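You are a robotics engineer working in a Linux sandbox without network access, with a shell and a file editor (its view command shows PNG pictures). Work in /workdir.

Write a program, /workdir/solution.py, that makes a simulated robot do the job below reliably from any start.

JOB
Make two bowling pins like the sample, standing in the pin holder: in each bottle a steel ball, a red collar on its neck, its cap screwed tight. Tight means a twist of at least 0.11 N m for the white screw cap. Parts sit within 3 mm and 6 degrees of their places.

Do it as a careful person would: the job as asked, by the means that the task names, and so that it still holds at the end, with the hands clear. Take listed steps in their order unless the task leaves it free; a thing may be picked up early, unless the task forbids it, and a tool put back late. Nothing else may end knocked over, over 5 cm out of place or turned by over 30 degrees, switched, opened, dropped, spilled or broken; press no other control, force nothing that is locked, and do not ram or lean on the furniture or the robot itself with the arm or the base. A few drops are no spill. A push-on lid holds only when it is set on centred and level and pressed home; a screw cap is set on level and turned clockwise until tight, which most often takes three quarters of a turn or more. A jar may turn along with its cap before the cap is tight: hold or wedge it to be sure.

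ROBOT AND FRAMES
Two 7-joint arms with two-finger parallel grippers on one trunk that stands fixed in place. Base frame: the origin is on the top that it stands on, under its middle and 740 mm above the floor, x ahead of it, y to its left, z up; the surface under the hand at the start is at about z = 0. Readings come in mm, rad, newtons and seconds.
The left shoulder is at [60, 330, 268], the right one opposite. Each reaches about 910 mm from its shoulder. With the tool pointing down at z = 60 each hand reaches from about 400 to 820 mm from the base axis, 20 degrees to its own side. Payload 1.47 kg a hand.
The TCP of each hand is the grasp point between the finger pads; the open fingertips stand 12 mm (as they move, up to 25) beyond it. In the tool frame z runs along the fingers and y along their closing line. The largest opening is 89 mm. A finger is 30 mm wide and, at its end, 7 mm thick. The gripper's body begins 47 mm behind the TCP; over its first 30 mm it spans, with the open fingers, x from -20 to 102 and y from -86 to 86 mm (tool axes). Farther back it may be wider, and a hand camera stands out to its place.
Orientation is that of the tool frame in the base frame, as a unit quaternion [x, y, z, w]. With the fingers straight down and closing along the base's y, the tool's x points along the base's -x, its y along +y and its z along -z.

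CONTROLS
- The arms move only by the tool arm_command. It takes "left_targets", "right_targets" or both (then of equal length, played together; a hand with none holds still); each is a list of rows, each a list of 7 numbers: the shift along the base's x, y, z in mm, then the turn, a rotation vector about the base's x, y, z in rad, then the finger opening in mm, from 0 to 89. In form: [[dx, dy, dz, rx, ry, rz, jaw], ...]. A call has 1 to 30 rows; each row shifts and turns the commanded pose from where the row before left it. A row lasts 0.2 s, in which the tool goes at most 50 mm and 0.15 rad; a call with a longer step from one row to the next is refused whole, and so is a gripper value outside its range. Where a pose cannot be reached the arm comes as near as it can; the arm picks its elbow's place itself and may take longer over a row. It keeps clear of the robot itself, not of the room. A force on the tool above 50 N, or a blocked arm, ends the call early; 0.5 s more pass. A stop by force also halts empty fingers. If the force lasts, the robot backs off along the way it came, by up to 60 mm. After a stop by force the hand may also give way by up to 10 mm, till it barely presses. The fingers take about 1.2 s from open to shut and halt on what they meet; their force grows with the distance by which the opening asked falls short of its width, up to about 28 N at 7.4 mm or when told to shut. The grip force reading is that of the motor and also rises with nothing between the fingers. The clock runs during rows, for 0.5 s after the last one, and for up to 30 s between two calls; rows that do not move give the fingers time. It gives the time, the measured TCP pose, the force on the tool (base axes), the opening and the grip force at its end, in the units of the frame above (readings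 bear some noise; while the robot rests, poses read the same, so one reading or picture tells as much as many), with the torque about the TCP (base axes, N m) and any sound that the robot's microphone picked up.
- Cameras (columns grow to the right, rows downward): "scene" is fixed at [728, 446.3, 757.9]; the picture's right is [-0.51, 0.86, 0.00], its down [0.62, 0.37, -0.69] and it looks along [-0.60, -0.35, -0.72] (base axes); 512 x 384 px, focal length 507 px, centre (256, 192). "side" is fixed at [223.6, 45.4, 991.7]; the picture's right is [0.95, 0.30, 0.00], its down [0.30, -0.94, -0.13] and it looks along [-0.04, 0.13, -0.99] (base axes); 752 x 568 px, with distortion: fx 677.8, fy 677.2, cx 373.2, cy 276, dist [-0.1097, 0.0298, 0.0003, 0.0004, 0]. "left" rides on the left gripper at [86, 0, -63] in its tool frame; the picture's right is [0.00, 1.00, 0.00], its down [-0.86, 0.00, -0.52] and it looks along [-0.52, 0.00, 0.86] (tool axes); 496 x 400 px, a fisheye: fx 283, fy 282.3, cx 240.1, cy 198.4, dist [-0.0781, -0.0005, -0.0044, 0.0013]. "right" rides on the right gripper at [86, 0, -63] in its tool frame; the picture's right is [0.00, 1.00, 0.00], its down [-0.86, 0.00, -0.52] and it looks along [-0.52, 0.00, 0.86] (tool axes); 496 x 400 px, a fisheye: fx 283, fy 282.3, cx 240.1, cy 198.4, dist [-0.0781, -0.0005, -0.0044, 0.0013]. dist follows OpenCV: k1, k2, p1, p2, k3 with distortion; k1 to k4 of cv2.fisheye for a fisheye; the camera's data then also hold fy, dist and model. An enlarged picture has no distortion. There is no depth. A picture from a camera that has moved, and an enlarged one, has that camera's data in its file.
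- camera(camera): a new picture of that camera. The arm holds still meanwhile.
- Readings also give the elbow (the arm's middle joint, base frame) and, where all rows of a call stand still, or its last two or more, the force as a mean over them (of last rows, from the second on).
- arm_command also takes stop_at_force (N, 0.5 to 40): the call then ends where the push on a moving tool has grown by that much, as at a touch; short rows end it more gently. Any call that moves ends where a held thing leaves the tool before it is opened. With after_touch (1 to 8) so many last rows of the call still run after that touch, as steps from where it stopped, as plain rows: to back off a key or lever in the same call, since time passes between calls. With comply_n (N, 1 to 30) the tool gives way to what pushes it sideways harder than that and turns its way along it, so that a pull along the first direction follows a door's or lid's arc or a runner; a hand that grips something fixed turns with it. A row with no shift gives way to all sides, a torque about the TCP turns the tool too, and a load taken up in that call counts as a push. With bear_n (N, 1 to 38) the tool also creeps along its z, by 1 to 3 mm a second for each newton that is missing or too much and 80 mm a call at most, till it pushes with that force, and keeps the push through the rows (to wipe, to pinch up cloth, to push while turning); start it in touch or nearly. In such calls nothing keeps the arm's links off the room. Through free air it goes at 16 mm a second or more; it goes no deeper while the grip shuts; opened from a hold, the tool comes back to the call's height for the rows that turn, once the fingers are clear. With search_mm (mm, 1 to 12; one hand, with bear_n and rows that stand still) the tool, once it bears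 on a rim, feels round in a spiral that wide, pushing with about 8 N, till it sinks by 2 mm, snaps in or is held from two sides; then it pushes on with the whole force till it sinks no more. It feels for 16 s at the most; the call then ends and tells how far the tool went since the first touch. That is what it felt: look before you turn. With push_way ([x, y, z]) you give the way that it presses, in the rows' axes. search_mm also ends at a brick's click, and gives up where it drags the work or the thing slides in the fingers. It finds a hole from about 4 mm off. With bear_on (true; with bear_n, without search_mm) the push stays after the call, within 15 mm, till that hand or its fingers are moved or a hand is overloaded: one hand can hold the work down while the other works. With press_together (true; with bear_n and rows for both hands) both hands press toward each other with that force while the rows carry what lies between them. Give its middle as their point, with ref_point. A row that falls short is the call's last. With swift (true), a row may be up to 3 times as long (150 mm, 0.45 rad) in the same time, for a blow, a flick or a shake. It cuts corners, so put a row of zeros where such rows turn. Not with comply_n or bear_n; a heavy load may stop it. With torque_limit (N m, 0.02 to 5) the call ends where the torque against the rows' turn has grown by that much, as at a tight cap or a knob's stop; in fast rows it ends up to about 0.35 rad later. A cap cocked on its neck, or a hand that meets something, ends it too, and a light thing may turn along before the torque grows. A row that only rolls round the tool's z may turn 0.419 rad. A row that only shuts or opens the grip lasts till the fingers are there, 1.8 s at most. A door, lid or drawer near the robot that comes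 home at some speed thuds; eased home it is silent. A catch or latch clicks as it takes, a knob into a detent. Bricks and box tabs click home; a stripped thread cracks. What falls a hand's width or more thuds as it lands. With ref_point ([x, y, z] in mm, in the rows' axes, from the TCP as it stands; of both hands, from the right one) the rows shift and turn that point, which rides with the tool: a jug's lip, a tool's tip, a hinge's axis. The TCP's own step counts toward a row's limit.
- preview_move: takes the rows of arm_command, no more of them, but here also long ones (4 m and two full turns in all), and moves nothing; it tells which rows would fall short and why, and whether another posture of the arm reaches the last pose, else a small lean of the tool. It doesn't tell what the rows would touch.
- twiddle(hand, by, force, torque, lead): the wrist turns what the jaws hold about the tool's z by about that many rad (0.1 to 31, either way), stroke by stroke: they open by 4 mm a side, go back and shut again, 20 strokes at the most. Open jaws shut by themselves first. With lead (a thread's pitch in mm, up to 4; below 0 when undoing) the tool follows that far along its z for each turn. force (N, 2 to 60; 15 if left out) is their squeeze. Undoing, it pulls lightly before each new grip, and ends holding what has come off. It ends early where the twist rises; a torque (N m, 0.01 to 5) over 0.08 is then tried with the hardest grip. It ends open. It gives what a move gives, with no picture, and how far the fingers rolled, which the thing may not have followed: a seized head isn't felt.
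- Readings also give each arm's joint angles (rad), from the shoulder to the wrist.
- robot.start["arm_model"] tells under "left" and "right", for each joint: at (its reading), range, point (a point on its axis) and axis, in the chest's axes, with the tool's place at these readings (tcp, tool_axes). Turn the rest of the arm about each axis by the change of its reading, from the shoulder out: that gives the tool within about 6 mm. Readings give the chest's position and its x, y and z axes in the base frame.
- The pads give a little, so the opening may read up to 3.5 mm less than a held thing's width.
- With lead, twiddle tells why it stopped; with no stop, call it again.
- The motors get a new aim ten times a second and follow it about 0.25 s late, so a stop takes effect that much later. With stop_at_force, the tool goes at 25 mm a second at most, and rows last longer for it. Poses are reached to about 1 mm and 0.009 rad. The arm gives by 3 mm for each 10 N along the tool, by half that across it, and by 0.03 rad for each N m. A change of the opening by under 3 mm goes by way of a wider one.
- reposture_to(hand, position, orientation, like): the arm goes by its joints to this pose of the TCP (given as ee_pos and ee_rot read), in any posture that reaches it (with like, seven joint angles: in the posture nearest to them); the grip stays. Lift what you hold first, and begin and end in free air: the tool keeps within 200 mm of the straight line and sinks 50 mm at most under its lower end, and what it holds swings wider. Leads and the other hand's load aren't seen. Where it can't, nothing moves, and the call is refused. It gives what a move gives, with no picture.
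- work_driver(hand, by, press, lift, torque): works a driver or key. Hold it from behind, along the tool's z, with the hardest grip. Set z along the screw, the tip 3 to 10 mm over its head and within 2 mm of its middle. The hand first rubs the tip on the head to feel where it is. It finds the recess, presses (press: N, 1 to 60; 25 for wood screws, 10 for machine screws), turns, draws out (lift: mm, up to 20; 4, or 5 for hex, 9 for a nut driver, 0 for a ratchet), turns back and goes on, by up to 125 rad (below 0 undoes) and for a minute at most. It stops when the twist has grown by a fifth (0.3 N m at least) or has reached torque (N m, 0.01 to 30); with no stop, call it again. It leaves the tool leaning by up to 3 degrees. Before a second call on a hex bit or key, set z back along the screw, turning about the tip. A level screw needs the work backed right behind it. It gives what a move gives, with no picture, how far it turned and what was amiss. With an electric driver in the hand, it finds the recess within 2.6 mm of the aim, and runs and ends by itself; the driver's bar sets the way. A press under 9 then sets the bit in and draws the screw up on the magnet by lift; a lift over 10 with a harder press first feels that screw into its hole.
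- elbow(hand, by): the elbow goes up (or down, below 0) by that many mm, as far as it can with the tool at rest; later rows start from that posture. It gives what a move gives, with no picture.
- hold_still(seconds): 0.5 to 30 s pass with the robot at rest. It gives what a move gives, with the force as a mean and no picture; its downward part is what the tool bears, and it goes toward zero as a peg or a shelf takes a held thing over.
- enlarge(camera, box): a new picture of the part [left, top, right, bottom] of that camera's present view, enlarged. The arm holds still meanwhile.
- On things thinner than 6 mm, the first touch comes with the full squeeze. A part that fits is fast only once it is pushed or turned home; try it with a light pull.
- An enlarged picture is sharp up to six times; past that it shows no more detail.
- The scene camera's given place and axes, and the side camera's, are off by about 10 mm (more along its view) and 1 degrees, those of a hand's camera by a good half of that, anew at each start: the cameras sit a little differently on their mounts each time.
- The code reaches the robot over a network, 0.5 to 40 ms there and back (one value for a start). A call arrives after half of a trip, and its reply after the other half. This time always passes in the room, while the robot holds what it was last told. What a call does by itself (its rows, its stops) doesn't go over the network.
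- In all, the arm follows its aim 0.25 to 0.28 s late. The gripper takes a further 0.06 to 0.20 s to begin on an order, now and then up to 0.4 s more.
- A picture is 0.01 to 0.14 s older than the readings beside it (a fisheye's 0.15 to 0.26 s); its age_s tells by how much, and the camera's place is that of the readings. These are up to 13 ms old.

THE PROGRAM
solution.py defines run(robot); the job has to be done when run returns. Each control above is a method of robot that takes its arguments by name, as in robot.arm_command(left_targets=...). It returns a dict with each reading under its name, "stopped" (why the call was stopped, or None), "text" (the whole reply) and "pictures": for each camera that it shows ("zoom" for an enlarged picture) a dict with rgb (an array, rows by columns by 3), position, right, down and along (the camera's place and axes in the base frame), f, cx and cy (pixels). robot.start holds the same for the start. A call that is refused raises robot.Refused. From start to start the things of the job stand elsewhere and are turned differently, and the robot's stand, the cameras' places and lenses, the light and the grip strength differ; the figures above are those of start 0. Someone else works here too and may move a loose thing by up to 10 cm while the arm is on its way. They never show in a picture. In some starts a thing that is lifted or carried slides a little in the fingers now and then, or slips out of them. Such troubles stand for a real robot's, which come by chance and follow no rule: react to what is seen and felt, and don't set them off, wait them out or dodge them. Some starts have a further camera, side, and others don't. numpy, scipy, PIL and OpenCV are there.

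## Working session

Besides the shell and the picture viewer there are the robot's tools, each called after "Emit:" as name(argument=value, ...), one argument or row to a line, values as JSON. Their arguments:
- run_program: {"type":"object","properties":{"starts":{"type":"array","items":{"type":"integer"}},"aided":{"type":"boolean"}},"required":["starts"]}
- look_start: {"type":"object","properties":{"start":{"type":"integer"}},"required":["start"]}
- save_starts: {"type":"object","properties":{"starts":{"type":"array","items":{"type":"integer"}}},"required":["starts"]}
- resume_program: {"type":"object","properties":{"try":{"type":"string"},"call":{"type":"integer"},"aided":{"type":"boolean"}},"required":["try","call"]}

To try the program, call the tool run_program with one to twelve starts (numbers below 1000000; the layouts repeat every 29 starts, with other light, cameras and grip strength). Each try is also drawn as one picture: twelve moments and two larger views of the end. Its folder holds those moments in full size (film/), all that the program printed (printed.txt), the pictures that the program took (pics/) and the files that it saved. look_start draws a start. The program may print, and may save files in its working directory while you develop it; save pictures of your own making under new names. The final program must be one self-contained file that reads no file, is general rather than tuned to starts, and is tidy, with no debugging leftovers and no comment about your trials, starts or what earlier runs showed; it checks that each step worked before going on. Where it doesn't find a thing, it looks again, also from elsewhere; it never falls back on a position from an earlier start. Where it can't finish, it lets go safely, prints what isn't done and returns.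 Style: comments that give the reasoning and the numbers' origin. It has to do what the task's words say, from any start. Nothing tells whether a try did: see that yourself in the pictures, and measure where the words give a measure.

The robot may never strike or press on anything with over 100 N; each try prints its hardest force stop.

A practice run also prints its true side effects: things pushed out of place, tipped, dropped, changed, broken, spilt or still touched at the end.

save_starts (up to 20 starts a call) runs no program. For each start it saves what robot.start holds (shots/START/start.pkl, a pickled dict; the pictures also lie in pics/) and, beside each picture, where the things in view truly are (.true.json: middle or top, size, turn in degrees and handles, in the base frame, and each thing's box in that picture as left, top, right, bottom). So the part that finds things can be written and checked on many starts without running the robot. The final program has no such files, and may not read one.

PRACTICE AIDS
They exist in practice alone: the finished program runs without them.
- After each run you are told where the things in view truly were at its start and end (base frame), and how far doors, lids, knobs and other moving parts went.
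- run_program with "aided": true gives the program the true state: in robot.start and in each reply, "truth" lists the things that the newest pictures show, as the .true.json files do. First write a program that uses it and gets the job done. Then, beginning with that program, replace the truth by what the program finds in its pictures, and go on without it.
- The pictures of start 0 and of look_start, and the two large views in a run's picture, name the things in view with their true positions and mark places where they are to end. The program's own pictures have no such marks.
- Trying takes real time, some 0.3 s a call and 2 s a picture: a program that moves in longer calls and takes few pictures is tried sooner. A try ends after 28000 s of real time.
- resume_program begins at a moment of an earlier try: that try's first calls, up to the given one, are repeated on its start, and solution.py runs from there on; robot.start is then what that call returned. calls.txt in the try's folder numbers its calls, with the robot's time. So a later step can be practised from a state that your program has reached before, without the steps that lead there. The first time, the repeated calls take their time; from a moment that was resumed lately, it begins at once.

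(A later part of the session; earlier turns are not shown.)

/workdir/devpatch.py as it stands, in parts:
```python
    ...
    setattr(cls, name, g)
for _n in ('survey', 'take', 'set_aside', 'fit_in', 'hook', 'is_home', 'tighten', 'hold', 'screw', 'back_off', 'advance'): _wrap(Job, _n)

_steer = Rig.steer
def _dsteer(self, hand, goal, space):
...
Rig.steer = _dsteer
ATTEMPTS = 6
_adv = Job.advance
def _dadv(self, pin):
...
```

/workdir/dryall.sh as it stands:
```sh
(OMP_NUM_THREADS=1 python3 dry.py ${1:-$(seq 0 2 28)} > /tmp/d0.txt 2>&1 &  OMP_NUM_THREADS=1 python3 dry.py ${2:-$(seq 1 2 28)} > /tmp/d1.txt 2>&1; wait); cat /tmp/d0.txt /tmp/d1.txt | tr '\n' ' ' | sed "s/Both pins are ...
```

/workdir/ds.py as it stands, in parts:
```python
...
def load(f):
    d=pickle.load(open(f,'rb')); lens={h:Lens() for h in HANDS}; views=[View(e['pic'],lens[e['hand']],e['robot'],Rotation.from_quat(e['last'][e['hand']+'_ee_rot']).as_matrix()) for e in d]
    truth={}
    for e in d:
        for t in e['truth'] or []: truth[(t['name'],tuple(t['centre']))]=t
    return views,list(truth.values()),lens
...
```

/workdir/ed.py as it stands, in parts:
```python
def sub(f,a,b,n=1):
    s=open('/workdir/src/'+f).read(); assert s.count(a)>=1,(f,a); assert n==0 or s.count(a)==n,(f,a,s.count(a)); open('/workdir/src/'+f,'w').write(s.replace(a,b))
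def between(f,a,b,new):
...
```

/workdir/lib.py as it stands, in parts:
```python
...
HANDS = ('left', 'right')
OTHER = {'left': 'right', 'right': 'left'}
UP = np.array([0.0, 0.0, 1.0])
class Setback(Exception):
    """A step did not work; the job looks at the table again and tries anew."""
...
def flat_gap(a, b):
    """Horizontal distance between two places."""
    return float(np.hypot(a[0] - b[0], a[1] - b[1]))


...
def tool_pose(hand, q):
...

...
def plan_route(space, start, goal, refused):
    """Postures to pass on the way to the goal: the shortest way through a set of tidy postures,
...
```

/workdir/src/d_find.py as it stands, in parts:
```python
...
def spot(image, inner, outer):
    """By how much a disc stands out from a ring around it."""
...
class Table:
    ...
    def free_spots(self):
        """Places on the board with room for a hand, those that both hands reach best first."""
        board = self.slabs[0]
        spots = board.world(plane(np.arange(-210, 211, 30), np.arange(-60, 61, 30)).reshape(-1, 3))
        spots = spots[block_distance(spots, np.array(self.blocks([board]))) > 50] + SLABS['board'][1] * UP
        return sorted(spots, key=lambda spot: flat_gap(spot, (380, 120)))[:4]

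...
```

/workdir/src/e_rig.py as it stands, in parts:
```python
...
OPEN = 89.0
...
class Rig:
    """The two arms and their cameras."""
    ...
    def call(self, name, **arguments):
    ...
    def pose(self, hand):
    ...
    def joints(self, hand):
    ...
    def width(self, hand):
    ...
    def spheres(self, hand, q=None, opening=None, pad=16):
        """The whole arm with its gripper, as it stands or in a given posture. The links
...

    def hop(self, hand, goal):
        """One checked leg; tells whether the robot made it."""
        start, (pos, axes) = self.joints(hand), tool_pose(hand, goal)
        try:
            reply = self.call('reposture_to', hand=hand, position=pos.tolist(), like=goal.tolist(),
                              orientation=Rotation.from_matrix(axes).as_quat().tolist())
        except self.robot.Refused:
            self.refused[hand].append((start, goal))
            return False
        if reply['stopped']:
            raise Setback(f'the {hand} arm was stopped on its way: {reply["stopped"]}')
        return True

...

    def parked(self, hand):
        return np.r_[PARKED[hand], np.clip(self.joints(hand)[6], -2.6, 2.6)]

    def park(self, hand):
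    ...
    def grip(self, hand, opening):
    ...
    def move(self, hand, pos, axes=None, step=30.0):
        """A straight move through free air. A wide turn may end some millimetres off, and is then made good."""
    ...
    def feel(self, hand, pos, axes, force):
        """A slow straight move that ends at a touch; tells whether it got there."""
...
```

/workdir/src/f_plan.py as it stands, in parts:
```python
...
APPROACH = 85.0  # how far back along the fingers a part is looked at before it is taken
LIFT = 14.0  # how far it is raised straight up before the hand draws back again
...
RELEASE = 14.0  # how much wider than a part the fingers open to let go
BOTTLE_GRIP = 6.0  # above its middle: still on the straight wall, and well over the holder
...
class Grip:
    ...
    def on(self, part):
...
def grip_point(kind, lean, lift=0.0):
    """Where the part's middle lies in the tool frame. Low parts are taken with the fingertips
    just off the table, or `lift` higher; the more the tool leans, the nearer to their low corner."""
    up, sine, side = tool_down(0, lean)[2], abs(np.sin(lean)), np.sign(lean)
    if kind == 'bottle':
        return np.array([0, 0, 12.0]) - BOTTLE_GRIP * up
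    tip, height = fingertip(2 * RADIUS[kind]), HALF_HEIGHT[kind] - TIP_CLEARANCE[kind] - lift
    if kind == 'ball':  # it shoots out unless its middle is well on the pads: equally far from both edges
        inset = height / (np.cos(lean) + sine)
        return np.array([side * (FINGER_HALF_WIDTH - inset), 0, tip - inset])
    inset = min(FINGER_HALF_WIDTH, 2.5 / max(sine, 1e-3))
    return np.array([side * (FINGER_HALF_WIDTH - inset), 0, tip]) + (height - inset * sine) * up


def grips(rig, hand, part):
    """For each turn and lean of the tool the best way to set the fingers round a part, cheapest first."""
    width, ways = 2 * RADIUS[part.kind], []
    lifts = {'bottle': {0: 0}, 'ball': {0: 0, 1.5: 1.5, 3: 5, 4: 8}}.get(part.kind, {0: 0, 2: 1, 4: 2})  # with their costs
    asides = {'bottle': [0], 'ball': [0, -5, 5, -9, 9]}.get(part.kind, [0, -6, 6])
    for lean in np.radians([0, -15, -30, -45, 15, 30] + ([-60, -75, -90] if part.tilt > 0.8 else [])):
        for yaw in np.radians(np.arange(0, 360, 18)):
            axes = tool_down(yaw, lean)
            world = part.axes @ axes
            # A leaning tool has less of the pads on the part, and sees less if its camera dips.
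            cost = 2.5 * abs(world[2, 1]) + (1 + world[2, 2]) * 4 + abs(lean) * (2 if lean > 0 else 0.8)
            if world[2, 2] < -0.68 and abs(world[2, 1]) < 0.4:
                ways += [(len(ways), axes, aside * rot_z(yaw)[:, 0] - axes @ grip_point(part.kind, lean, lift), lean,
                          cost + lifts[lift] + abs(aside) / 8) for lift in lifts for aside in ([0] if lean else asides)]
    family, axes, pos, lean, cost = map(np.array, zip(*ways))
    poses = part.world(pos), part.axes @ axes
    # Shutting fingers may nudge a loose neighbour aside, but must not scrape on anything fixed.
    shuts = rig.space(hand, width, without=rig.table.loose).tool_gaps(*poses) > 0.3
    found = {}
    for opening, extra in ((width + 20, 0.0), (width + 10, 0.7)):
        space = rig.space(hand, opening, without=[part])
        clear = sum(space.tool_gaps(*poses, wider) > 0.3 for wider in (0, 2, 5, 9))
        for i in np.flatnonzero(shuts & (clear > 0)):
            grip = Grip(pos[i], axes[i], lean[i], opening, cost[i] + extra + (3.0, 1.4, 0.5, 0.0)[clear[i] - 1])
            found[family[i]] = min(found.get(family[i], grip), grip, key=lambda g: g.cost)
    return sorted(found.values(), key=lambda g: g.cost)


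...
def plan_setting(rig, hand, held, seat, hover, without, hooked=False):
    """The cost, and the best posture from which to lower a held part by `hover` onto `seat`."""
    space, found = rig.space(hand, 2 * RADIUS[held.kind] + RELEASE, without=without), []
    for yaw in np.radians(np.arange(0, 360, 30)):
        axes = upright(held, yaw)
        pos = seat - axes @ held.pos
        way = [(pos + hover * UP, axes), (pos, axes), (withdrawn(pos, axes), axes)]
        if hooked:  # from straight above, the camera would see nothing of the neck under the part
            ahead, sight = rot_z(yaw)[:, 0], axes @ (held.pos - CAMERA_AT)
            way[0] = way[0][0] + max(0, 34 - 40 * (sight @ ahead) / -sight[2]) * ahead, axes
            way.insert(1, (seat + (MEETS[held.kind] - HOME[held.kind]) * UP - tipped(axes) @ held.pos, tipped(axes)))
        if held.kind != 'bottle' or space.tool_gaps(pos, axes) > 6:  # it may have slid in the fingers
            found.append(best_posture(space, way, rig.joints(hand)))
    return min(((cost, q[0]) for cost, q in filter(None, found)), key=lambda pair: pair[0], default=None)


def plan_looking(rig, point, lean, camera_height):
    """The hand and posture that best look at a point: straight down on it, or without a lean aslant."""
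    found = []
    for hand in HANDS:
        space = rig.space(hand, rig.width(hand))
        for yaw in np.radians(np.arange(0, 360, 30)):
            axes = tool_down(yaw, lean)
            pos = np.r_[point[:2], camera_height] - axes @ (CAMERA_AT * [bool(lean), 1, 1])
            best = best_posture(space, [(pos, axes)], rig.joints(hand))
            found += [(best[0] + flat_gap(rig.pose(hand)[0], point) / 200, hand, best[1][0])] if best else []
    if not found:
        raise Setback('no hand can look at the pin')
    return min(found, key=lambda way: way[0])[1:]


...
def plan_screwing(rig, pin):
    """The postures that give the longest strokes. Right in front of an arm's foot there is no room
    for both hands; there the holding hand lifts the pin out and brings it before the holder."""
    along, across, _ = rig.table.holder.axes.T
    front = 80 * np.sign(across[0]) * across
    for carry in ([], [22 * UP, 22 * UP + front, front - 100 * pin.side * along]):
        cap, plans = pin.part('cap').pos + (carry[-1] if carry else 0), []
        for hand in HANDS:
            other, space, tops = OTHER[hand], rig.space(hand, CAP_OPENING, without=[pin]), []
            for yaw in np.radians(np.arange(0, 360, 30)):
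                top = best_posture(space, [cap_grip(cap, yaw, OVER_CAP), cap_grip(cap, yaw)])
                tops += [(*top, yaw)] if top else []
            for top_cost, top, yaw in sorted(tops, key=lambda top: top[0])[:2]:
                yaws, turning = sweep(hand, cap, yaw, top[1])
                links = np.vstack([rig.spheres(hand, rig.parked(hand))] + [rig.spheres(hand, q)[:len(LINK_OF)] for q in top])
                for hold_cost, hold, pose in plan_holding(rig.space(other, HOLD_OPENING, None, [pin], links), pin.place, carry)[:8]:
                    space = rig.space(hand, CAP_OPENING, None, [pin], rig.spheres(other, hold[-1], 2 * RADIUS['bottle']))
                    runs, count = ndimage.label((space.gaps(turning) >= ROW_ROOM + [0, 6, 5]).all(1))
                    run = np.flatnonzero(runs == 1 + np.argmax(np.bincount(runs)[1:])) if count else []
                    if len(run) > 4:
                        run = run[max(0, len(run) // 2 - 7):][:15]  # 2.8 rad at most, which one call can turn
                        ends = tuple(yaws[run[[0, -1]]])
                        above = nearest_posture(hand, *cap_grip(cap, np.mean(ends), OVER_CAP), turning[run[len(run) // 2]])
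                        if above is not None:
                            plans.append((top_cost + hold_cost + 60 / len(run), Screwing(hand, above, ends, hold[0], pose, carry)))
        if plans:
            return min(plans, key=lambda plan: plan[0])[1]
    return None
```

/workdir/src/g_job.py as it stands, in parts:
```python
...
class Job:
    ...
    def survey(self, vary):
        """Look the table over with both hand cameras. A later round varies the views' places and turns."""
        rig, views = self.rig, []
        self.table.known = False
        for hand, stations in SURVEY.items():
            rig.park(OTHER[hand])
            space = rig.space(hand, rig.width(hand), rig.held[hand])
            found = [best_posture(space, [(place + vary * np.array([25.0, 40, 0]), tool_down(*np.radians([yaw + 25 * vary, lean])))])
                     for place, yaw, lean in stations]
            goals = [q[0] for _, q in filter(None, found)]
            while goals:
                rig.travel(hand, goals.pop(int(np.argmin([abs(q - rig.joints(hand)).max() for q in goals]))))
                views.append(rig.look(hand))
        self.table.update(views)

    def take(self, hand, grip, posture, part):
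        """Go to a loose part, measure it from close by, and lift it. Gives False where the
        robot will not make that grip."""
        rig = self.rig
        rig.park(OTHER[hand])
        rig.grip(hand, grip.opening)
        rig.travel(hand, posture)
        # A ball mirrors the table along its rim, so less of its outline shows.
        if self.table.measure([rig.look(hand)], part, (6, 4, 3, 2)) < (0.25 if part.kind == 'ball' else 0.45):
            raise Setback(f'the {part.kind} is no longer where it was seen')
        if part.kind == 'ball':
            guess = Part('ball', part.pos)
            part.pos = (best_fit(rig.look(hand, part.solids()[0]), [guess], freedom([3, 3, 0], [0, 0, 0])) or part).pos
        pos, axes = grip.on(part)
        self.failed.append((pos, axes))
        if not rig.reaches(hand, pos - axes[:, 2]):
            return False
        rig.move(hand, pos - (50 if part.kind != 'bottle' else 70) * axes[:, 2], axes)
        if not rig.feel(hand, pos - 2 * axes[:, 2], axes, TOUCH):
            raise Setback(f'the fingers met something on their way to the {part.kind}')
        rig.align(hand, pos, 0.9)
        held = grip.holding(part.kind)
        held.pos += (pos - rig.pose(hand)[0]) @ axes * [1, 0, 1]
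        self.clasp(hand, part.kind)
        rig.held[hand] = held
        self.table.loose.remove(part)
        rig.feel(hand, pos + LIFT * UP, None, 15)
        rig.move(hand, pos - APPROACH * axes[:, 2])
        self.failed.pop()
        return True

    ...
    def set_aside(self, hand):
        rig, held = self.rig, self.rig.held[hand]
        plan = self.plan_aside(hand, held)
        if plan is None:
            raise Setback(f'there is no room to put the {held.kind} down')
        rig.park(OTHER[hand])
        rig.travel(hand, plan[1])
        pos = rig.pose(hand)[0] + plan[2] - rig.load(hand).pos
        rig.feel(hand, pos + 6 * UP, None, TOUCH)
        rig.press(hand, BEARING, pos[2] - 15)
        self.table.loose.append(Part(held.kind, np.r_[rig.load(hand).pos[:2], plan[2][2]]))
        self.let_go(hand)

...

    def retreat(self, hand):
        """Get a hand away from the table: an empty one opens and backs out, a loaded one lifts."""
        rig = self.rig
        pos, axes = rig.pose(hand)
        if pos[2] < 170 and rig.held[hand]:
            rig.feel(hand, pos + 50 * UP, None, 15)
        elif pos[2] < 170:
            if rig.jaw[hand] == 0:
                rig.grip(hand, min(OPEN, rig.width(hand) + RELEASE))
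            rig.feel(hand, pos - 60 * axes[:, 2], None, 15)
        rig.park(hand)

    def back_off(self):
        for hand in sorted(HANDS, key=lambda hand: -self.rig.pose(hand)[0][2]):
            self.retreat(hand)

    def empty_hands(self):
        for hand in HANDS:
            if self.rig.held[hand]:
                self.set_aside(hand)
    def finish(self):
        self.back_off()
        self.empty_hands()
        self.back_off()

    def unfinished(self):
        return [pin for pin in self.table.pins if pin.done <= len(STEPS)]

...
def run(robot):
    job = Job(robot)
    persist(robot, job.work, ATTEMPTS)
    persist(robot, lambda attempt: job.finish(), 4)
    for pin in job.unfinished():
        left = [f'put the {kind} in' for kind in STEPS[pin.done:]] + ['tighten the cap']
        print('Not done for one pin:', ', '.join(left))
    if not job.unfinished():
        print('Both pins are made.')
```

```bash
cd /workdir && cat > /tmp/e.py <<'E'
from ed import *
between('e_rig.py','    def hop(self, hand','    def parked(self, hand):','''    def hop(self, hand, goal, halvings=1):
        """One checked leg. The robot refuses wide swings, so those are tried in halves."""
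        start, (pos, axes) = self.joints(hand), tool_pose(hand, goal)
        try:
            reply = self.call('reposture_to', hand=hand, position=pos.tolist(), like=goal.tolist(),
                              orientation=Rotation.from_matrix(axes).as_quat().tolist())
        except self.robot.Refused:
            self.refused[hand].append((start, goal))
            return halvings and self.hop(hand, (start + goal) / 2, halvings - 1) and self.hop(hand, goal, halvings - 1)
        if reply['stopped']:
            raise Setback(f'the {hand} arm was stopped on its way: {reply["stopped"]}')
        return True

    def travel(self, hand, *goals):
        """Go by the joints, along a checked route, to the first of the postures that there is a way to."""
        for goal in goals:
            for _ in range(4):
                space = self.space(hand, self.width(hand), self.held[hand], other=self.spheres(OTHER[hand]))
                route = plan_route(space, self.joints(hand), goal, self.refused[hand])
                if route is None:
                    break
                if all(self.hop(hand, q) for q in route):
                    return
        raise Setback(f'no free way for the {hand} arm')

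''')
between('../devpatch.py',"_steer = Rig.steer","ATTEMPTS = 6\n","")
sub('../devpatch.py',"'back_off', ","'clear_away', ")
# grips
sub('f_plan.py',"return np.array([0, 0, 12.0]) - BOTTLE_GRIP * up","return np.array([0, 0, 12 + lift]) - BOTTLE_GRIP * up")
sub('f_plan.py',"{'bottle': {0: 0}, 'ball'","{'bottle': {0: 0, 4: 1}, 'ball'")
sub('f_plan.py',"[-60, -75, -90]","[-60, -75]")
sub('f_plan.py','''"""The cost, and the best posture from which to lower a held part by `hover` onto `seat`."""''','''"""The cost, and the best few postures from which to lower a held part by `hover` onto `seat`."""''')
sub('f_plan.py','''    return min(((cost, q[0]) for cost, q in filter(None, found)), key=lambda pair: pair[0], default=None)
''','''    found = sorted(filter(None, found), key=lambda pair: pair[0])
    return (found[0][0], [q[0] for _, q in found[:3]]) if found else None
''')
sub('f_plan.py','''        if plans:
            return min(plans, key=lambda plan: plan[0])[1]
''','''        if plans:  # after a setback another one is tried
            return sorted(plans, key=lambda plan: plan[0])[3 * pin.setbacks % len(plans)][1]
''')
sub('d_find.py',"flat_gap(spot, (380, 120)))[:4]","flat_gap(spot, (380, 120)))[:16:2]")
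sub('g_job.py',"rig.travel(hand, plan[1])","rig.travel(hand, *plan[1])",2)
sub('g_job.py',"space = rig.space(hand, rig.width(hand), rig.held[hand])\n","space = rig.space(hand, rig.width(hand))\n")
sub('g_job.py','''        rig = self.rig
        rig.park(OTHER[hand])
        rig.grip(hand, grip.opening)
''','''        rig = self.rig
        self.failed.append(grip.on(part))
        rig.park(OTHER[hand])
        rig.grip(hand, grip.opening)
''')
sub('g_job.py','''        self.failed.append((pos, axes))
''','')
sub('g_job.py','''        rig.held[hand] = held
        self.table.loose.remove(part)
        rig.feel(hand, pos + LIFT * UP, None, 15)
        rig.move(hand, pos - APPROACH * axes[:, 2])
        self.failed.pop()
''','''        rig.held[hand] = held
        self.table.loose.remove(part)
        rig.feel(hand, pos + LIFT * UP, None, 15)
        self.failed.pop()
        rig.move(hand, pos - APPROACH * axes[:, 2])
''')
between('g_job.py','    def retreat(self, hand):','    def unfinished(self):','''    def retreat(self, hand):
        """Get a hand away from the table. What it carries is first put down on a free spot."""
        rig = self.rig
        pos, axes = rig.pose(hand)
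        if rig.held[hand]:
            if pos[2] < 170:
                rig.feel(hand, pos + 50 * UP, None, 15)
            self.set_aside(hand)
        elif pos[2] < 170:
            if rig.jaw[hand] == 0:
                rig.grip(hand, min(OPEN, rig.width(hand) + RELEASE))
            rig.feel(hand, pos - 60 * axes[:, 2], None, 15)
        rig.park(hand)

    def clear_away(self):
        for hand in sorted(HANDS, key=lambda hand: -self.rig.pose(hand)[0][2]):
            self.retreat(hand)

''')
sub('g_job.py','''            self.back_off()
        self.survey((attempt + 1) % 3 - 1)
        self.empty_hands()
''','''            self.clear_away()
        self.survey((attempt + 1) % 3 - 1)
''')
sub('g_job.py',"job.finish()","job.clear_away()")
E
PYTHONPATH=. python3 /tmp/e.py && python3 build.py dev && python3 t46.py && bash dryall.sh "2 8 3" "20 21 28"
```

```text
1796 lines
[('bottle', array([428.,  41.,  20.]), array([-0.97, -0.22,  0.  ])), ('bottle', array([415., -88.,  56.]), array([0., 0., 1.]))]Traceback (most recent call last):
  File "/workdir/t46.py", line 15, in <module>
    print(hand,'lean %.0f cost %.1f open %.0f'%(np.degrees(grip.lean),grip.cost,grip.opening),axes[:,2].round(2),found and round(found[0],1),on and (round(on[0],1),on[1].round(1)))
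                                                                                                                                                                    ^^^^^^^^^^^
AttributeError: 'list' object has no attribute 'round'. Did you mean: 'count'?
```

```bash
cd /workdir && sed -i 's/on\[1\].round(1)/on[1][0].round(1)/' t46.py && python3 t46.py && bash dryall.sh "2 8 3" "20 21 28"
```

```text
[('bottle', array([428.,  41.,  20.]), array([-0.97, -0.22,  0.  ])), ('bottle', array([415., -88.,  56.]), array([0., 0., 1.]))]
left lean -75 cost 3.1 open 60 [-0.32  0.23 -0.92] 0.8 (1.4, array([-0.5,  0.7,  0.9,  2.1,  0.1,  1.7, -2.5]))
left lean -60 cost 3.6 open 50 [-0.49 -0.11 -0.87] 1.0 (1.4, array([ 0.3,  0.2,  0.1,  2.3,  0.4,  1.6, -2.9]))
left lean -45 cost 4.0 open 50 [-0.69 -0.16 -0.71] 1.2 (0.8, array([ 0.3, -0.2, -0. ,  2.6,  0.6,  1.3, -2.6]))
left lean -75 cost 4.9 open 50 [-0.25 -0.06 -0.97] 0.8 (1.4, array([-0.5,  0.7,  0.9,  2.2,  0.1,  1.7, -2.5]))
right lean -75 cost 3.1 open 60 [-0.32  0.23 -0.92] 0.9 (1.7, array([ 0.8,  1. , -0. ,  1.3,  0.9,  1.9, -2.5]))
right lean -60 cost 3.6 open 50 [-0.49 -0.11 -0.87] 0.8 (1.6, array([ 0.9,  0.8, -0. ,  1.4,  0.7,  1.7, -2.5]))
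right lean -45 cost 4.0 open 50 [-0.69 -0.16 -0.71] None (1.1, array([ 1.6,  0.3, -0. ,  2.1, -1. ,  1. ,  2.2]))
right lean -75 cost 4.9 open 50 [-0.25 -0.06 -0.97] 0.7 (1.7, array([ 0.8,  1. ,  0. ,  1.3,  0.9,  1.9, -2.5]))
2: ok 46+191 16s 8: ok 52+190 20s 3: ok 48+183 20s 20: ok 49+185 23s 21: ok 51+192 21s 28: ok 57+194 23s 
```

Emit:
run_program(
  starts=[87,88,90,92,94,95,112,107,98,108],
  aided=true,
)

```text
start 87: the program ran to its end; ended at 534 s after 324 calls; force stops 0; side effects: none; picture: runs/040_start87/film.png
truly, at the start (base frame, mm): empty white bottle middle [165.0, 276.0, 56.0], turned 17.0 degrees; steel ball middle [282.0, 435.0, 8.0], turned 57.0 degrees; red collar middle [421.0, 133.0, 9.0], turned -120.0 degrees; empty white bottle middle [149.0, 149.0, 56.0], turned 64.0 degrees; steel ball middle [317.0, 404.0, 14.0], turned -59.0 degrees; red collar middle [400.0, 259.0, 11.0], turned 12.0 degrees; white screw cap middle [298.0, 42.0, 16.0], turned -175.0 degrees; white screw cap middle [348.0, -55.0, 16.0], turned -147.0 degrees; pin work board middle [310.0, 160.0, 73.0], turned 90.0 degrees; red t-shirt middle [348.0, 580.0, 22.0]; pin holder middle [270.0, 160.0, 15.0], turned 90.0 degrees; folded t-shirt middle [89.0, 550.0, 31.0], turned 91.0 degrees; green long-sleeved shirt middle [319.0, -251.0, 26.0]; folded t-shirt middle [89.0, 558.0, 10.0], turned 89.0 degrees
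truly, at the end (base frame, mm): empty white bottle middle [271.0, 204.0, 68.0], turned 13.0 degrees; steel ball middle [271.0, 204.0, 24.0], turned 12.0 degrees; red collar middle [272.0, 117.0, 101.0], turned -121.0 degrees; empty white bottle middle [272.0, 118.0, 68.0], turned 79.0 degrees; steel ball middle [272.0, 118.0, 24.0], turned -178.0 degrees; red collar middle [271.0, 205.0, 101.0], turned 9.0 degrees; white screw cap middle [271.0, 204.0, 118.0], turned 30.0 degrees; white screw cap middle [272.0, 118.0, 118.0], turned 52.0 degrees; red t-shirt middle [348.0, 580.0, 22.0]; green long-sleeved shirt middle [319.0, -251.0, 26.0]; folded t-shirt middle [89.0, 550.0, 31.0], turned 91.0 degrees; folded t-shirt middle [89.0, 558.0, 10.0], turned 89.0 degrees
Both pins are made.

start 88: the program ran to its end; ended at 538 s after 317 calls; force stops 0; side effects: none; picture: runs/040_start88/film.png
truly, at the start (base frame, mm): empty white bottle middle [167.0, 115.0, 56.0], turned -161.0 degrees; steel ball middle [390.0, 22.0, 14.0], turned -156.0 degrees; red collar middle [453.0, 98.0, 5.0], turned -51.0 degrees; empty white bottle middle [461.0, 233.0, 56.0], turned 148.0 degrees; steel ball middle [171.0, -7.0, 8.0], turned -75.0 degrees; red collar middle [359.0, 171.0, 11.0], turned -148.0 degrees; white screw cap middle [206.0, 297.0, 15.0], turned -84.0 degrees; white screw cap middle [408.0, 352.0, 16.0], turned -45.0 degrees; pin work board middle [310.0, 160.0, 73.0], turned 90.0 degrees; pin holder middle [270.0, 160.0, 15.0], turned 90.0 degrees; red t-shirt middle [348.0, 580.0, 22.0]; green long-sleeved shirt middle [319.0, -251.0, 26.0]; folded t-shirt middle [89.0, 550.0, 31.0], turned 91.0 degrees; folded t-shirt middle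 [90.0, 558.0, 10.0], turned 89.0 degrees
truly, at the end (base frame, mm): empty white bottle middle [272.0, 120.0, 68.0], turned -160.0 degrees; steel ball middle [270.0, 206.0, 24.0], turned -162.0 degrees; red collar middle [272.0, 121.0, 101.0], turned -52.0 degrees; empty white bottle middle [270.0, 206.0, 68.0], turned 173.0 degrees; steel ball middle [272.0, 120.0, 24.0], turned -78.0 degrees; red collar middle [270.0, 206.0, 101.0], turned -133.0 degrees; white screw cap middle [272.0, 120.0, 118.0], turned 172.0 degrees; white screw cap middle [270.0, 206.0, 118.0], turned 118.0 degrees; red t-shirt middle [348.0, 580.0, 22.0]; green long-sleeved shirt middle [319.0, -251.0, 26.0]; folded t-shirt middle [89.0, 550.0, 31.0], turned 91.0 degrees; folded t-shirt middle [90.0, 558.0, 10.0], turned 89.0 degrees
Both pins are made.

start 90: the program ran to its end; ended at 579 s after 348 calls; force stops 0; side effects: none; picture: runs/040_start90/film.png
truly, at the start (base frame, mm): empty white bottle middle [403.0, 145.0, 56.0], turned -33.0 degrees; steel ball middle [275.0, 322.0, 24.0], turned 157.0 degrees; red collar middle [265.0, 310.0, 11.0], turned 90.0 degrees; empty white bottle middle [416.0, 240.0, 56.0], turned -29.0 degrees; steel ball middle [319.0, 102.0, 14.0], turned 108.0 degrees; red collar middle [363.0, 328.0, 10.0], turned 77.0 degrees; white screw cap middle [325.0, 10.0, 16.0], turned -15.0 degrees; white screw cap middle [96.0, 141.0, 10.0], turned 164.0 degrees; red t-shirt middle [298.0, 530.0, 22.0]; pin work board middle [260.0, 110.0, 73.0], turned 90.0 degrees; pin holder middle [220.0, 110.0, 15.0], turned 90.0 degrees; green long-sleeved shirt middle [269.0, -301.0, 26.0]
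truly, at the end (base frame, mm): empty white bottle middle [219.0, 68.0, 68.0], turned -55.0 degrees; steel ball middle [218.0, 154.0, 24.0], turned -68.0 degrees; red collar middle [218.0, 68.0, 101.0], turned 89.0 degrees; empty white bottle middle [218.0, 154.0, 68.0], turned -48.0 degrees; steel ball middle [219.0, 68.0, 24.0], turned 79.0 degrees; red collar middle [217.0, 154.0, 101.0], turned 94.0 degrees; white screw cap middle [219.0, 68.0, 118.0], turned 173.0 degrees; white screw cap middle [218.0, 154.0, 118.0], turned -39.0 degrees; red t-shirt middle [298.0, 530.0, 22.0]; green long-sleeved shirt middle [269.0, -301.0, 26.0]
Both pins are made.

start 92: the program ran to its end; ended at 521 s after 316 calls; force stops 0; side effects: none; picture: runs/040_start92/film.png
truly, at the start (base frame, mm): empty white bottle middle [115.0, -15.0, 56.0], turned 172.0 degrees; steel ball middle [426.0, 150.0, 8.0], turned 86.0 degrees; red collar middle [387.0, 196.0, 11.0], turned -71.0 degrees; empty white bottle middle [281.0, 38.0, 62.0], turned 103.0 degrees; steel ball middle [238.0, 388.0, 14.0], turned 85.0 degrees; red collar middle [143.0, 205.0, 5.0], turned 58.0 degrees; white screw cap middle [408.0, -45.0, 16.0], turned -158.0 degrees; white screw cap middle [452.0, 200.0, 10.0], turned 84.0 degrees; red t-shirt middle [348.0, 580.0, 22.0]; pin work board middle [310.0, 160.0, 73.0], turned 90.0 degrees; pin holder middle [270.0, 160.0, 15.0], turned 90.0 degrees; folded t-shirt middle [89.0, 550.0, 31.0], turned 91.0 degrees; folded t-shirt middle [89.0, 558.0, 10.0], turned 89.0 degrees; green long-sleeved shirt middle [319.0, -251.0, 26.0]
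truly, at the end (base frame, mm): empty white bottle middle [271.0, 119.0, 68.0], turned -157.0 degrees; steel ball middle [271.0, 119.0, 24.0], turned 171.0 degrees; red collar middle [271.0, 118.0, 101.0], turned -82.0 degrees; empty white bottle middle [271.0, 205.0, 68.0], turned 115.0 degrees; steel ball middle [271.0, 205.0, 24.0], turned -133.0 degrees; red collar middle [270.0, 205.0, 101.0], turned 34.0 degrees; white screw cap middle [271.0, 119.0, 118.0], turned 75.0 degrees; white screw cap middle [270.0, 205.0, 118.0], turned -60.0 degrees; red t-shirt middle [348.0, 580.0, 22.0]; green long-sleeved shirt middle [319.0, -251.0, 26.0]; folded t-shirt middle [89.0, 550.0, 31.0], turned 91.0 degrees; folded t-shirt middle [89.0, 558.0, 10.0], turned 89.0 degrees
Both pins are made.

start 94: the program ran to its end; ended at 552 s after 331 calls; force stops 0; side effects: none; picture: runs/040_start94/film.png
truly, at the start (base frame, mm): empty white bottle middle [105.0, 144.0, 56.0], turned 3.0 degrees; steel ball middle [192.0, 359.0, 8.0], turned 107.0 degrees; red collar middle [336.0, 398.0, 11.0], turned 154.0 degrees; empty white bottle middle [345.0, -36.0, 62.0], turned 102.0 degrees; steel ball middle [184.0, 210.0, 8.0], turned -168.0 degrees; red collar middle [403.0, 260.0, 11.0], turned -58.0 degrees; white screw cap middle [394.0, 387.0, 16.0], turned 4.0 degrees; white screw cap middle [448.0, -10.0, 10.0], turned -2.0 degrees; red t-shirt middle [348.0, 580.0, 22.0]; pin work board middle [310.0, 160.0, 73.0], turned 90.0 degrees; pin holder middle [270.0, 160.0, 15.0], turned 90.0 degrees; folded t-shirt middle [89.0, 550.0, 31.0], turned 91.0 degrees; folded t-shirt middle [89.0, 558.0, 10.0], turned 89.0 degrees; green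 long-sleeved shirt middle [319.0, -251.0, 26.0]
truly, at the end (base frame, mm): empty white bottle middle [267.0, 206.0, 68.0], turned -30.0 degrees; steel ball middle [267.0, 206.0, 24.0], turned 55.0 degrees; red collar middle [267.0, 206.0, 101.0], turned 55.0 degrees; empty white bottle middle [268.0, 120.0, 68.0], turned 150.0 degrees; steel ball middle [268.0, 120.0, 24.0], turned 177.0 degrees; red collar middle [267.0, 120.0, 101.0], turned -63.0 degrees; white screw cap middle [267.0, 206.0, 118.0], turned -166.0 degrees; white screw cap middle [268.0, 120.0, 118.0], turned -176.0 degrees; red t-shirt middle [348.0, 580.0, 22.0]; green long-sleeved shirt middle [319.0, -251.0, 26.0]; folded t-shirt middle [89.0, 550.0, 31.0], turned 91.0 degrees; folded t-shirt middle [89.0, 558.0, 10.0], turned 89.0 degrees
Both pins are made.

start 95: the program ran to its end; ended at 603 s after 355 calls; force stops 0; side effects: none; picture: runs/040_start95/film.png
truly, at the start (base frame, mm): empty white bottle middle [471.0, 98.0, 19.0], turned 97.0 degrees; steel ball middle [147.0, 167.0, 8.0], turned -159.0 degrees; red collar middle [447.0, 133.0, 5.0], turned 109.0 degrees; empty white bottle middle [324.0, -22.0, 62.0], turned -174.0 degrees; steel ball middle [296.0, 378.0, 14.0], turned 177.0 degrees; red collar middle [400.0, 262.0, 11.0], turned 152.0 degrees; white screw cap middle [289.0, 429.0, 10.0], turned 113.0 degrees; white screw cap middle [132.0, 191.0, 10.0], turned -112.0 degrees; pin work board middle [310.0, 160.0, 73.0], turned 90.0 degrees; pin holder middle [270.0, 160.0, 15.0], turned 90.0 degrees; red t-shirt middle [348.0, 580.0, 22.0]; green long-sleeved shirt middle [319.0, -251.0, 26.0]
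truly, at the end (base frame, mm): empty white bottle middle [268.0, 205.0, 68.0], turned -55.0 degrees; steel ball middle [269.0, 120.0, 24.0], turned -146.0 degrees; red collar middle [268.0, 119.0, 101.0], turned 110.0 degrees; empty white bottle middle [269.0, 120.0, 68.0], turned -138.0 degrees; steel ball middle [268.0, 205.0, 24.0], turned 134.0 degrees; red collar middle [268.0, 205.0, 101.0], turned 156.0 degrees; white screw cap middle [268.0, 205.0, 118.0], turned -103.0 degrees; white screw cap middle [269.0, 120.0, 118.0], turned 77.0 degrees; red t-shirt middle [348.0, 580.0, 22.0]; green long-sleeved shirt middle [319.0, -251.0, 26.0]; folded t-shirt middle [89.0, 550.0, 31.0], turned 91.0 degrees; folded t-shirt middle [90.0, 558.0, 10.0], turned 89.0 degrees
Setback: the fingers met something on their way to the bottle
Both pins are made.

start 112: the program ran to its end; ended at 534 s after 321 calls; force stops 0; side effects: none; picture: runs/040_start112/film.png
truly, at the start (base frame, mm): empty white bottle middle [399.0, -32.0, 56.0], turned -49.0 degrees; steel ball middle [377.0, 277.0, 8.0], turned -126.0 degrees; red collar middle [113.0, 230.0, 5.0], turned 71.0 degrees; empty white bottle middle [136.0, -44.0, 56.0], turned 14.0 degrees; steel ball middle [395.0, 76.0, 8.0], turned -104.0 degrees; red collar middle [344.0, 99.0, 11.0], turned -97.0 degrees; white screw cap middle [256.0, 278.0, 16.0], turned -14.0 degrees; white screw cap middle [149.0, 85.0, 13.0], turned 60.0 degrees; pin work board middle [260.0, 110.0, 73.0], turned 90.0 degrees; pin holder middle [220.0, 110.0, 15.0], turned 90.0 degrees; red t-shirt middle [298.0, 530.0, 22.0]
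truly, at the end (base frame, mm): empty white bottle middle [221.0, 155.0, 68.0], turned -72.0 degrees; steel ball middle [221.0, 155.0, 24.0], turned 1.0 degrees; red collar middle [222.0, 155.0, 101.0], turned 80.0 degrees; empty white bottle middle [219.0, 68.0, 68.0], turned 46.0 degrees; steel ball middle [219.0, 68.0, 24.0], turned 166.0 degrees; red collar middle [219.0, 69.0, 101.0], turned -112.0 degrees; white screw cap middle [221.0, 155.0, 118.0], turned 142.0 degrees; white screw cap middle [219.0, 68.0, 118.0], turned -135.0 degrees; red t-shirt middle [298.0, 530.0, 22.0]; green long-sleeved shirt middle [269.0, -301.0, 26.0]
Both pins are made.

start 107: the program ran to its end; ended at 538 s after 324 calls; force stops 0; side effects: none; picture: runs/040_start107/film.png
truly, at the start (base frame, mm): empty white bottle middle [428.0, 40.0, 19.0], turned -77.0 degrees; steel ball middle [84.0, 135.0, 8.0], turned -62.0 degrees; red collar middle [294.0, 336.0, 11.0], turned 37.0 degrees; empty white bottle middle [415.0, -88.0, 56.0], turned -164.0 degrees; steel ball middle [148.0, -6.0, 8.0], turned -75.0 degrees; red collar middle [57.0, 134.0, 5.0], turned 159.0 degrees; white screw cap middle [140.0, 187.0, 10.0], turned -33.0 degrees; white screw cap middle [402.0, 82.0, 10.0], turned -37.0 degrees; red t-shirt middle [298.0, 530.0, 22.0]; pin work board middle [260.0, 110.0, 73.0], turned 90.0 degrees; pin holder middle [220.0, 110.0, 15.0], turned 90.0 degrees; folded t-shirt middle [39.0, 500.0, 31.0], turned 91.0 degrees
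truly, at the end (base frame, mm): empty white bottle middle [221.0, 155.0, 68.0], turned 36.0 degrees; steel ball middle [221.0, 155.0, 24.0], turned -58.0 degrees; red collar middle [221.0, 155.0, 101.0], turned 66.0 degrees; empty white bottle middle [220.0, 68.0, 68.0], turned -164.0 degrees; steel ball middle [220.0, 68.0, 24.0], turned 132.0 degrees; red collar middle [218.0, 68.0, 101.0], turned 159.0 degrees; white screw cap middle [221.0, 155.0, 118.0], turned 161.0 degrees; white screw cap middle [219.0, 68.0, 118.0], turned 149.0 degrees; red t-shirt middle [298.0, 530.0, 22.0]; green long-sleeved shirt middle [269.0, -301.0, 26.0]
Both pins are made.

start 98: the program ran to its end; ended at 569 s after 325 calls; force stops 0; side effects: none; picture: runs/040_start98/film.png
truly, at the start (base frame, mm): empty white bottle middle [297.0, 453.0, 62.0], turned -17.0 degrees; steel ball middle [152.0, 372.0, 8.0], turned 150.0 degrees; red collar middle [343.0, 231.0, 11.0], turned 118.0 degrees; empty white bottle middle [407.0, 147.0, 56.0], turned -24.0 degrees; steel ball middle [112.0, 215.0, 8.0], turned -26.0 degrees; red collar middle [386.0, 412.0, 5.0], turned 20.0 degrees; white screw cap middle [372.0, 56.0, 13.0], turned -56.0 degrees; white screw cap middle [421.0, 319.0, 10.0], turned -44.0 degrees; red t-shirt middle [298.0, 680.0, 22.0]; green long-sleeved shirt middle [269.0, -151.0, 26.0]; pin work board middle [260.0, 260.0, 73.0], turned 90.0 degrees
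truly, at the end (base frame, mm): empty white bottle middle [221.0, 303.0, 68.0], turned -60.0 degrees; steel ball middle [221.0, 303.0, 24.0], turned 141.0 degrees; red collar middle [225.0, 218.0, 101.0], turned 129.0 degrees; empty white bottle middle [224.0, 217.0, 68.0], turned 22.0 degrees; steel ball middle [224.0, 217.0, 24.0], turned -4.0 degrees; red collar middle [221.0, 302.0, 101.0], turned -32.0 degrees; white screw cap middle [224.0, 217.0, 118.0], turned 159.0 degrees; white screw cap middle [221.0, 303.0, 118.0], turned 62.0 degrees; red t-shirt middle [298.0, 680.0, 22.0]; green long-sleeved shirt middle [269.0, -151.0, 26.0]
Both pins are made.

start 108: the program ran to its end; ended at 620 s after 357 calls; force stops 0; side effects: none; picture: runs/040_start108/film.png
truly, at the start (base frame, mm): empty white bottle middle [486.0, 23.0, 19.0], turned 93.0 degrees; steel ball middle [179.0, 169.0, 8.0], turned -160.0 degrees; red collar middle [169.0, 301.0, 5.0], turned 8.0 degrees; empty white bottle middle [369.0, 187.0, 62.0], turned -90.0 degrees; steel ball middle [319.0, 408.0, 14.0], turned 31.0 degrees; red collar middle [201.0, 389.0, 9.0], turned 72.0 degrees; white screw cap middle [435.0, 151.0, 10.0], turned -154.0 degrees; white screw cap middle [370.0, 386.0, 16.0], turned -154.0 degrees; red t-shirt middle [348.0, 580.0, 22.0]; pin work board middle [310.0, 160.0, 73.0], turned 90.0 degrees; pin holder middle [270.0, 160.0, 15.0], turned 90.0 degrees; green long-sleeved shirt middle [319.0, -251.0, 26.0]; folded t-shirt middle [89.0, 550.0, 31.0], turned 91.0 degrees; folded t-shirt middle [89.0, 558.0, 10.0], turned 89.0 degrees
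truly, at the end (base frame, mm): empty white bottle middle [270.0, 118.0, 68.0], turned -149.0 degrees; steel ball middle [270.0, 118.0, 24.0], turned 140.0 degrees; red collar middle [269.0, 119.0, 101.0], turned 67.0 degrees; empty white bottle middle [268.0, 202.0, 68.0], turned -61.0 degrees; steel ball middle [268.0, 202.0, 24.0], turned 1.0 degrees; red collar middle [268.0, 202.0, 101.0], turned 98.0 degrees; white screw cap middle [270.0, 118.0, 118.0], turned 33.0 degrees; white screw cap middle [268.0, 202.0, 118.0], turned 8.0 degrees; red t-shirt middle [348.0, 580.0, 22.0]; green long-sleeved shirt middle [319.0, -251.0, 26.0]; folded t-shirt middle [89.0, 550.0, 31.0], turned 91.0 degrees; folded t-shirt middle [89.0, 558.0, 10.0], turned 89.0 degrees
Setback: the left hand did not get hold of the cap
Both pins are made.
```

```bash
cd /workdir; for r in 95 108; do echo == $r; grep -B11 -A7 -m1 "SETBACK" runs/040_start$r/log.txt | cut -c1-220; grep "  found \[" runs/040_start$r/log.txt | cut -c1-330; done; grep -c "REFUSED" runs/040*/log.txt | tr '\n' ' '
```

```text
== 95
 562  347 #219 is_home pin1:3 cap left
 564  347 #220    fit inspect<is_home v36 cap 0.99/169 [268.1 203.7 122.3] moved [-1.3 -2.1  0.3] tilt 1.3 ('true', [269.0, 202.0, 122.0], 0)
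 564  347 #220 advance pin-1:4
 564  347 #220 tighten pin-1:4
 566  347 #220 hold ('left', 0, (np.float64(1.7887902047863888), np.float64(3.9887902047863903))) pin-1:4
 571  353 #221       rep l 0  [423.1, 636.6, 286.2] F [-0.3, 0.0, -0.3] Tz 0.01 -0.01 w 44.4 q7 -2.334  
 572  354 #222       arm r 1  [417.4, -383.4, 329.9] F [0.24, 0.05, 0.11] Tz -0.01 -0.01 w 61.5 q7 -2.019  
 575  357 #223       rep r 0  [341.1, 100.3, 98.4] F [-0.3, -0.2, 0.2] Tz -0.01 -0.03 w 61.5 q7 -2.473  
 578  357 #224    fit locate<hold v37 bottle 0.99/157 [270.3 119.   66.7] moved [-1.5  0.  -1.3] tilt 0.0 ('true', [269.0, 118.0, 68.0], 0)
 579  359 #225       arm r 2  [326.6, 101.7, 68.8] F [-0.4, -0.5, 0.3] Tz -0.01 -0.02 w 61.5 q7 -2.517  
 581  362 #226       arm r 12 {'stop_at_force': 6.0} [285.7, 117.9, 61.9] F [0.3, -0.4, -0.2] Tz 0.0 -0.01 w 61.5 q7 -2.543  
 581  362 #226 SETBACK in hold the fingers met something on their way to the bottle
 581  362 #226 SETBACK in tighten the fingers met something on their way to the bottle
 581  362 #226 SETBACK in advance the fingers met something on their way to the bottle
 581  362 #226 clear_away
 584  365 #227       arm r 15 {'stop_at_force': 15} [341.0, 102.2, 73.8] F [-0.2, -0.4, -0.2] Tz 0.01 -0.02 w 61.5 q7 -2.489  
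 586  368 #228       rep r 0  [416.5, -384.7, 330.5] F [-0.4, 0.2, 0.0] Tz -0.05 -0.02 w 61.5 q7 -2.489  
 586  368 #228 survey 1
 588  370 #229       rep r 0  [254.7, 20.2, 289.6] F [-0.4, 0.4, -0.9] Tz 0.02 0.01 w 61.5 q7 -2.524  
 117   33 #23  found [('bot', [325.0, -21.0, 62.0], 0), ('bot', [471.0, 99.0, 20.0], 90), ('cap', [132.0, 191.0, 10.0], 0), ('cap', [287.0, 430.0, 10.0], 0), ('col', [400.0, 263.0, 11.0], 0), ('col', [447.0, 134.0, 5.0], 0), ('bal', [295.0, 379.0, 14.0], 0), ('bal', [145.0, 168.0, 8.0], 0)] [0, 0] [270.1 160.9   0. ]
 640  396 #249  found [] [4, 4] [269.9 160.4   0. ]
== 108
 515  314 #197 advance pin1:3
 517  314 #197 take left lean 0 open 51 cost 0.0  ('cap', [371.0, 386.0, 16.0])
 520  318 #198       rep r 0  [418.1, -383.2, 330.1] F [-0.1, 0.1, -0.7] Tz -0.01 -0.03 w 45.0 q7 -2.016  
 522  320 #199       arm l 1  [423.3, 636.7, 286.1] F [-0.21, -0.04, -0.08] Tz 0.0 0.02 w 51.4 q7 2.56  
 525  323 #200       rep l 0  [370.6, 385.9, 119.8] F [0.0, 0.9, -0.2] Tz 0.0 0.0 w 51.4 q7 2.339  
 528  323 #201    fit measure<take v34 cap 0.94/121 [372.  386.3  15.5] moved [0.9 0.3 0. ] tilt 0.0 ('true', [370.0, 386.0, 16.0], 0)
 529  325 #203       arm l 3  [373.0, 386.6, 84.8] F [0.0, -0.5, 0.2] Tz -0.03 0.01 w 51.4 q7 2.323  
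 532  328 #204       arm l 12 {'stop_at_force': 6.0} [370.8, 386.0, 35.6] F [0.1, 0.5, 0.3] Tz -0.01 0.03 w 51.4 q7 2.34  
 533  328 #205       arm l 2  [371.7, 387.2, 35.2] F [-1.0, 0.9, 0.0] Tz 0.05 -0.02 w 51.4 q7 2.337  
 534  329 #206       arm l 2  [372.5, 386.3, 35.1] F [-0.9, 0.1, 0.7] Tz -0.02 0.02 w 51.4 q7 2.34  
 535  331 #207       arm l 1  [372.5, 386.3, 35.1] F [0.06, 0.12, -0.21] Tz -0.02 0.01 w 0.0 q7 2.346  
 535  331 #207 SETBACK in take the left hand did not get hold of the cap
 535  331 #207 SETBACK in advance the left hand did not get hold of the cap
 535  331 #207 clear_away
 536  332 #208       arm l 1  [372.5, 386.3, 35.0] F [-0.2, 0.14, -0.09] Tz 0.02 0.04 w 14.0 q7 2.346  
 539  336 #209       arm l 15 {'stop_at_force': 15} [372.1, 386.6, 94.4] F [-0.1, 0.1, 0.6] Tz -0.01 -0.01 w 14.0 q7 2.34  
 543  339 #210       rep l 0  [423.3, 636.8, 286.0] F [0.3, 0.3, -0.3] Tz 0.01 -0.03 w 14.0 q7 2.367  
 543  339 #210 survey 1
 546  342 #211       rep r 0  [276.3, 189.6, 289.7] F [-0.3, 0.7, -1.2] Tz 0.0 -0.02 w 45.0 q7 -0.983  
 106   32 #23  found [('bot', [369.0, 186.0, 62.0], 0), ('bot', [486.0, 22.0, 20.0], 90), ('cap', [436.0, 150.0, 10.0], 0), ('cap', [371.0, 386.0, 16.0], 0), ('col', [202.0, 389.0, 9.0], 9), ('col', [170.0, 301.0, 5.0], 0), ('bal', [178.0, 168.0, 8.0], 0), ('bal', [320.0, 408.0, 14.0], 0)] [0, 0] [270.  159.7   0. ]
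 604  374 #231  found [('cap', [319.0, 365.0, 16.0], 0)] [4, 3] [270.1 160.    0. ]
runs/040_start107/log.txt:1 runs/040_start108/log.txt:0 runs/040_start112/log.txt:0 runs/040_start87/log.txt:0 runs/040_start88/log.txt:0 runs/040_start90/log.txt:0 runs/040_start92/log.txt:0 runs/040_start94/log.txt:0 runs/040_start95/log.txt:1 runs/040_start98/log.txt:1 
```

```bash
cd /workdir && python3 - <<'E'
from ds import *
R=pickle.load(open('runs/040_start95/readings.pkl','rb'))
for r in R:
    if r['n'] in (225,226): print(np.array(r['args']['right_targets']).sum(0), r['right_ee_pos'], r['right_joint angles'], r['stopped'], [l for l in r['text'].split('\n') if not l.startswith(('left','right_','chest'))])
# distribution of end errors of unstopped feel moves
E=[]
for d in sorted(glob.glob('/workdir/runs/0[34][689,0]*')):
    if not os.path.exists(d+'/readings.pkl'): continue
    R=pickle.load(open(d+'/readings.pkl','rb'))
    for a,b in zip(R,R[1:]):
        if b['name']=='arm_command' and b['args'].get('stop_at_force') and not b['stopped']:
            h='left' if 'left_targets' in b['args'] else 'right'
            E.append(np.linalg.norm(np.array(a[h+'_ee_pos'])+np.array(b['args'][h+'_targets'])[:,:3].sum(0)-b[h+'_ee_pos']))
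print(len(E),np.percentile(E,[50,90,99,100]),np.sort(E)[-15:])
E
```

```text
[-11.38   2.77 -27.6   -0.    -0.     0.   124.  ] [326.6, 101.7, 68.8] [0.569, 1.049, 0.059, 1.302, 0.859, 1.847, -2.517] None ['t: 358.8', "right joints allow a turn about the tool's z of: [5.585, -0.524]"]
[-44.01  14.    -8.95  -0.    -0.     0.   744.  ] [285.7, 117.9, 61.9] [0.614, 0.99, 0.087, 1.442, 0.885, 1.747, -2.543] None ['t: 361.7', "right joints allow a turn about the tool's z of: [5.76, -0.524]"]
1327 [ 0.95  1.81  8.26 60.1 ] [ 8.03  8.35  8.39  8.78  9.17  9.64  9.84  9.99 10.46 21.61 22.24 26.26 34.55 35.25 60.1 ]
```

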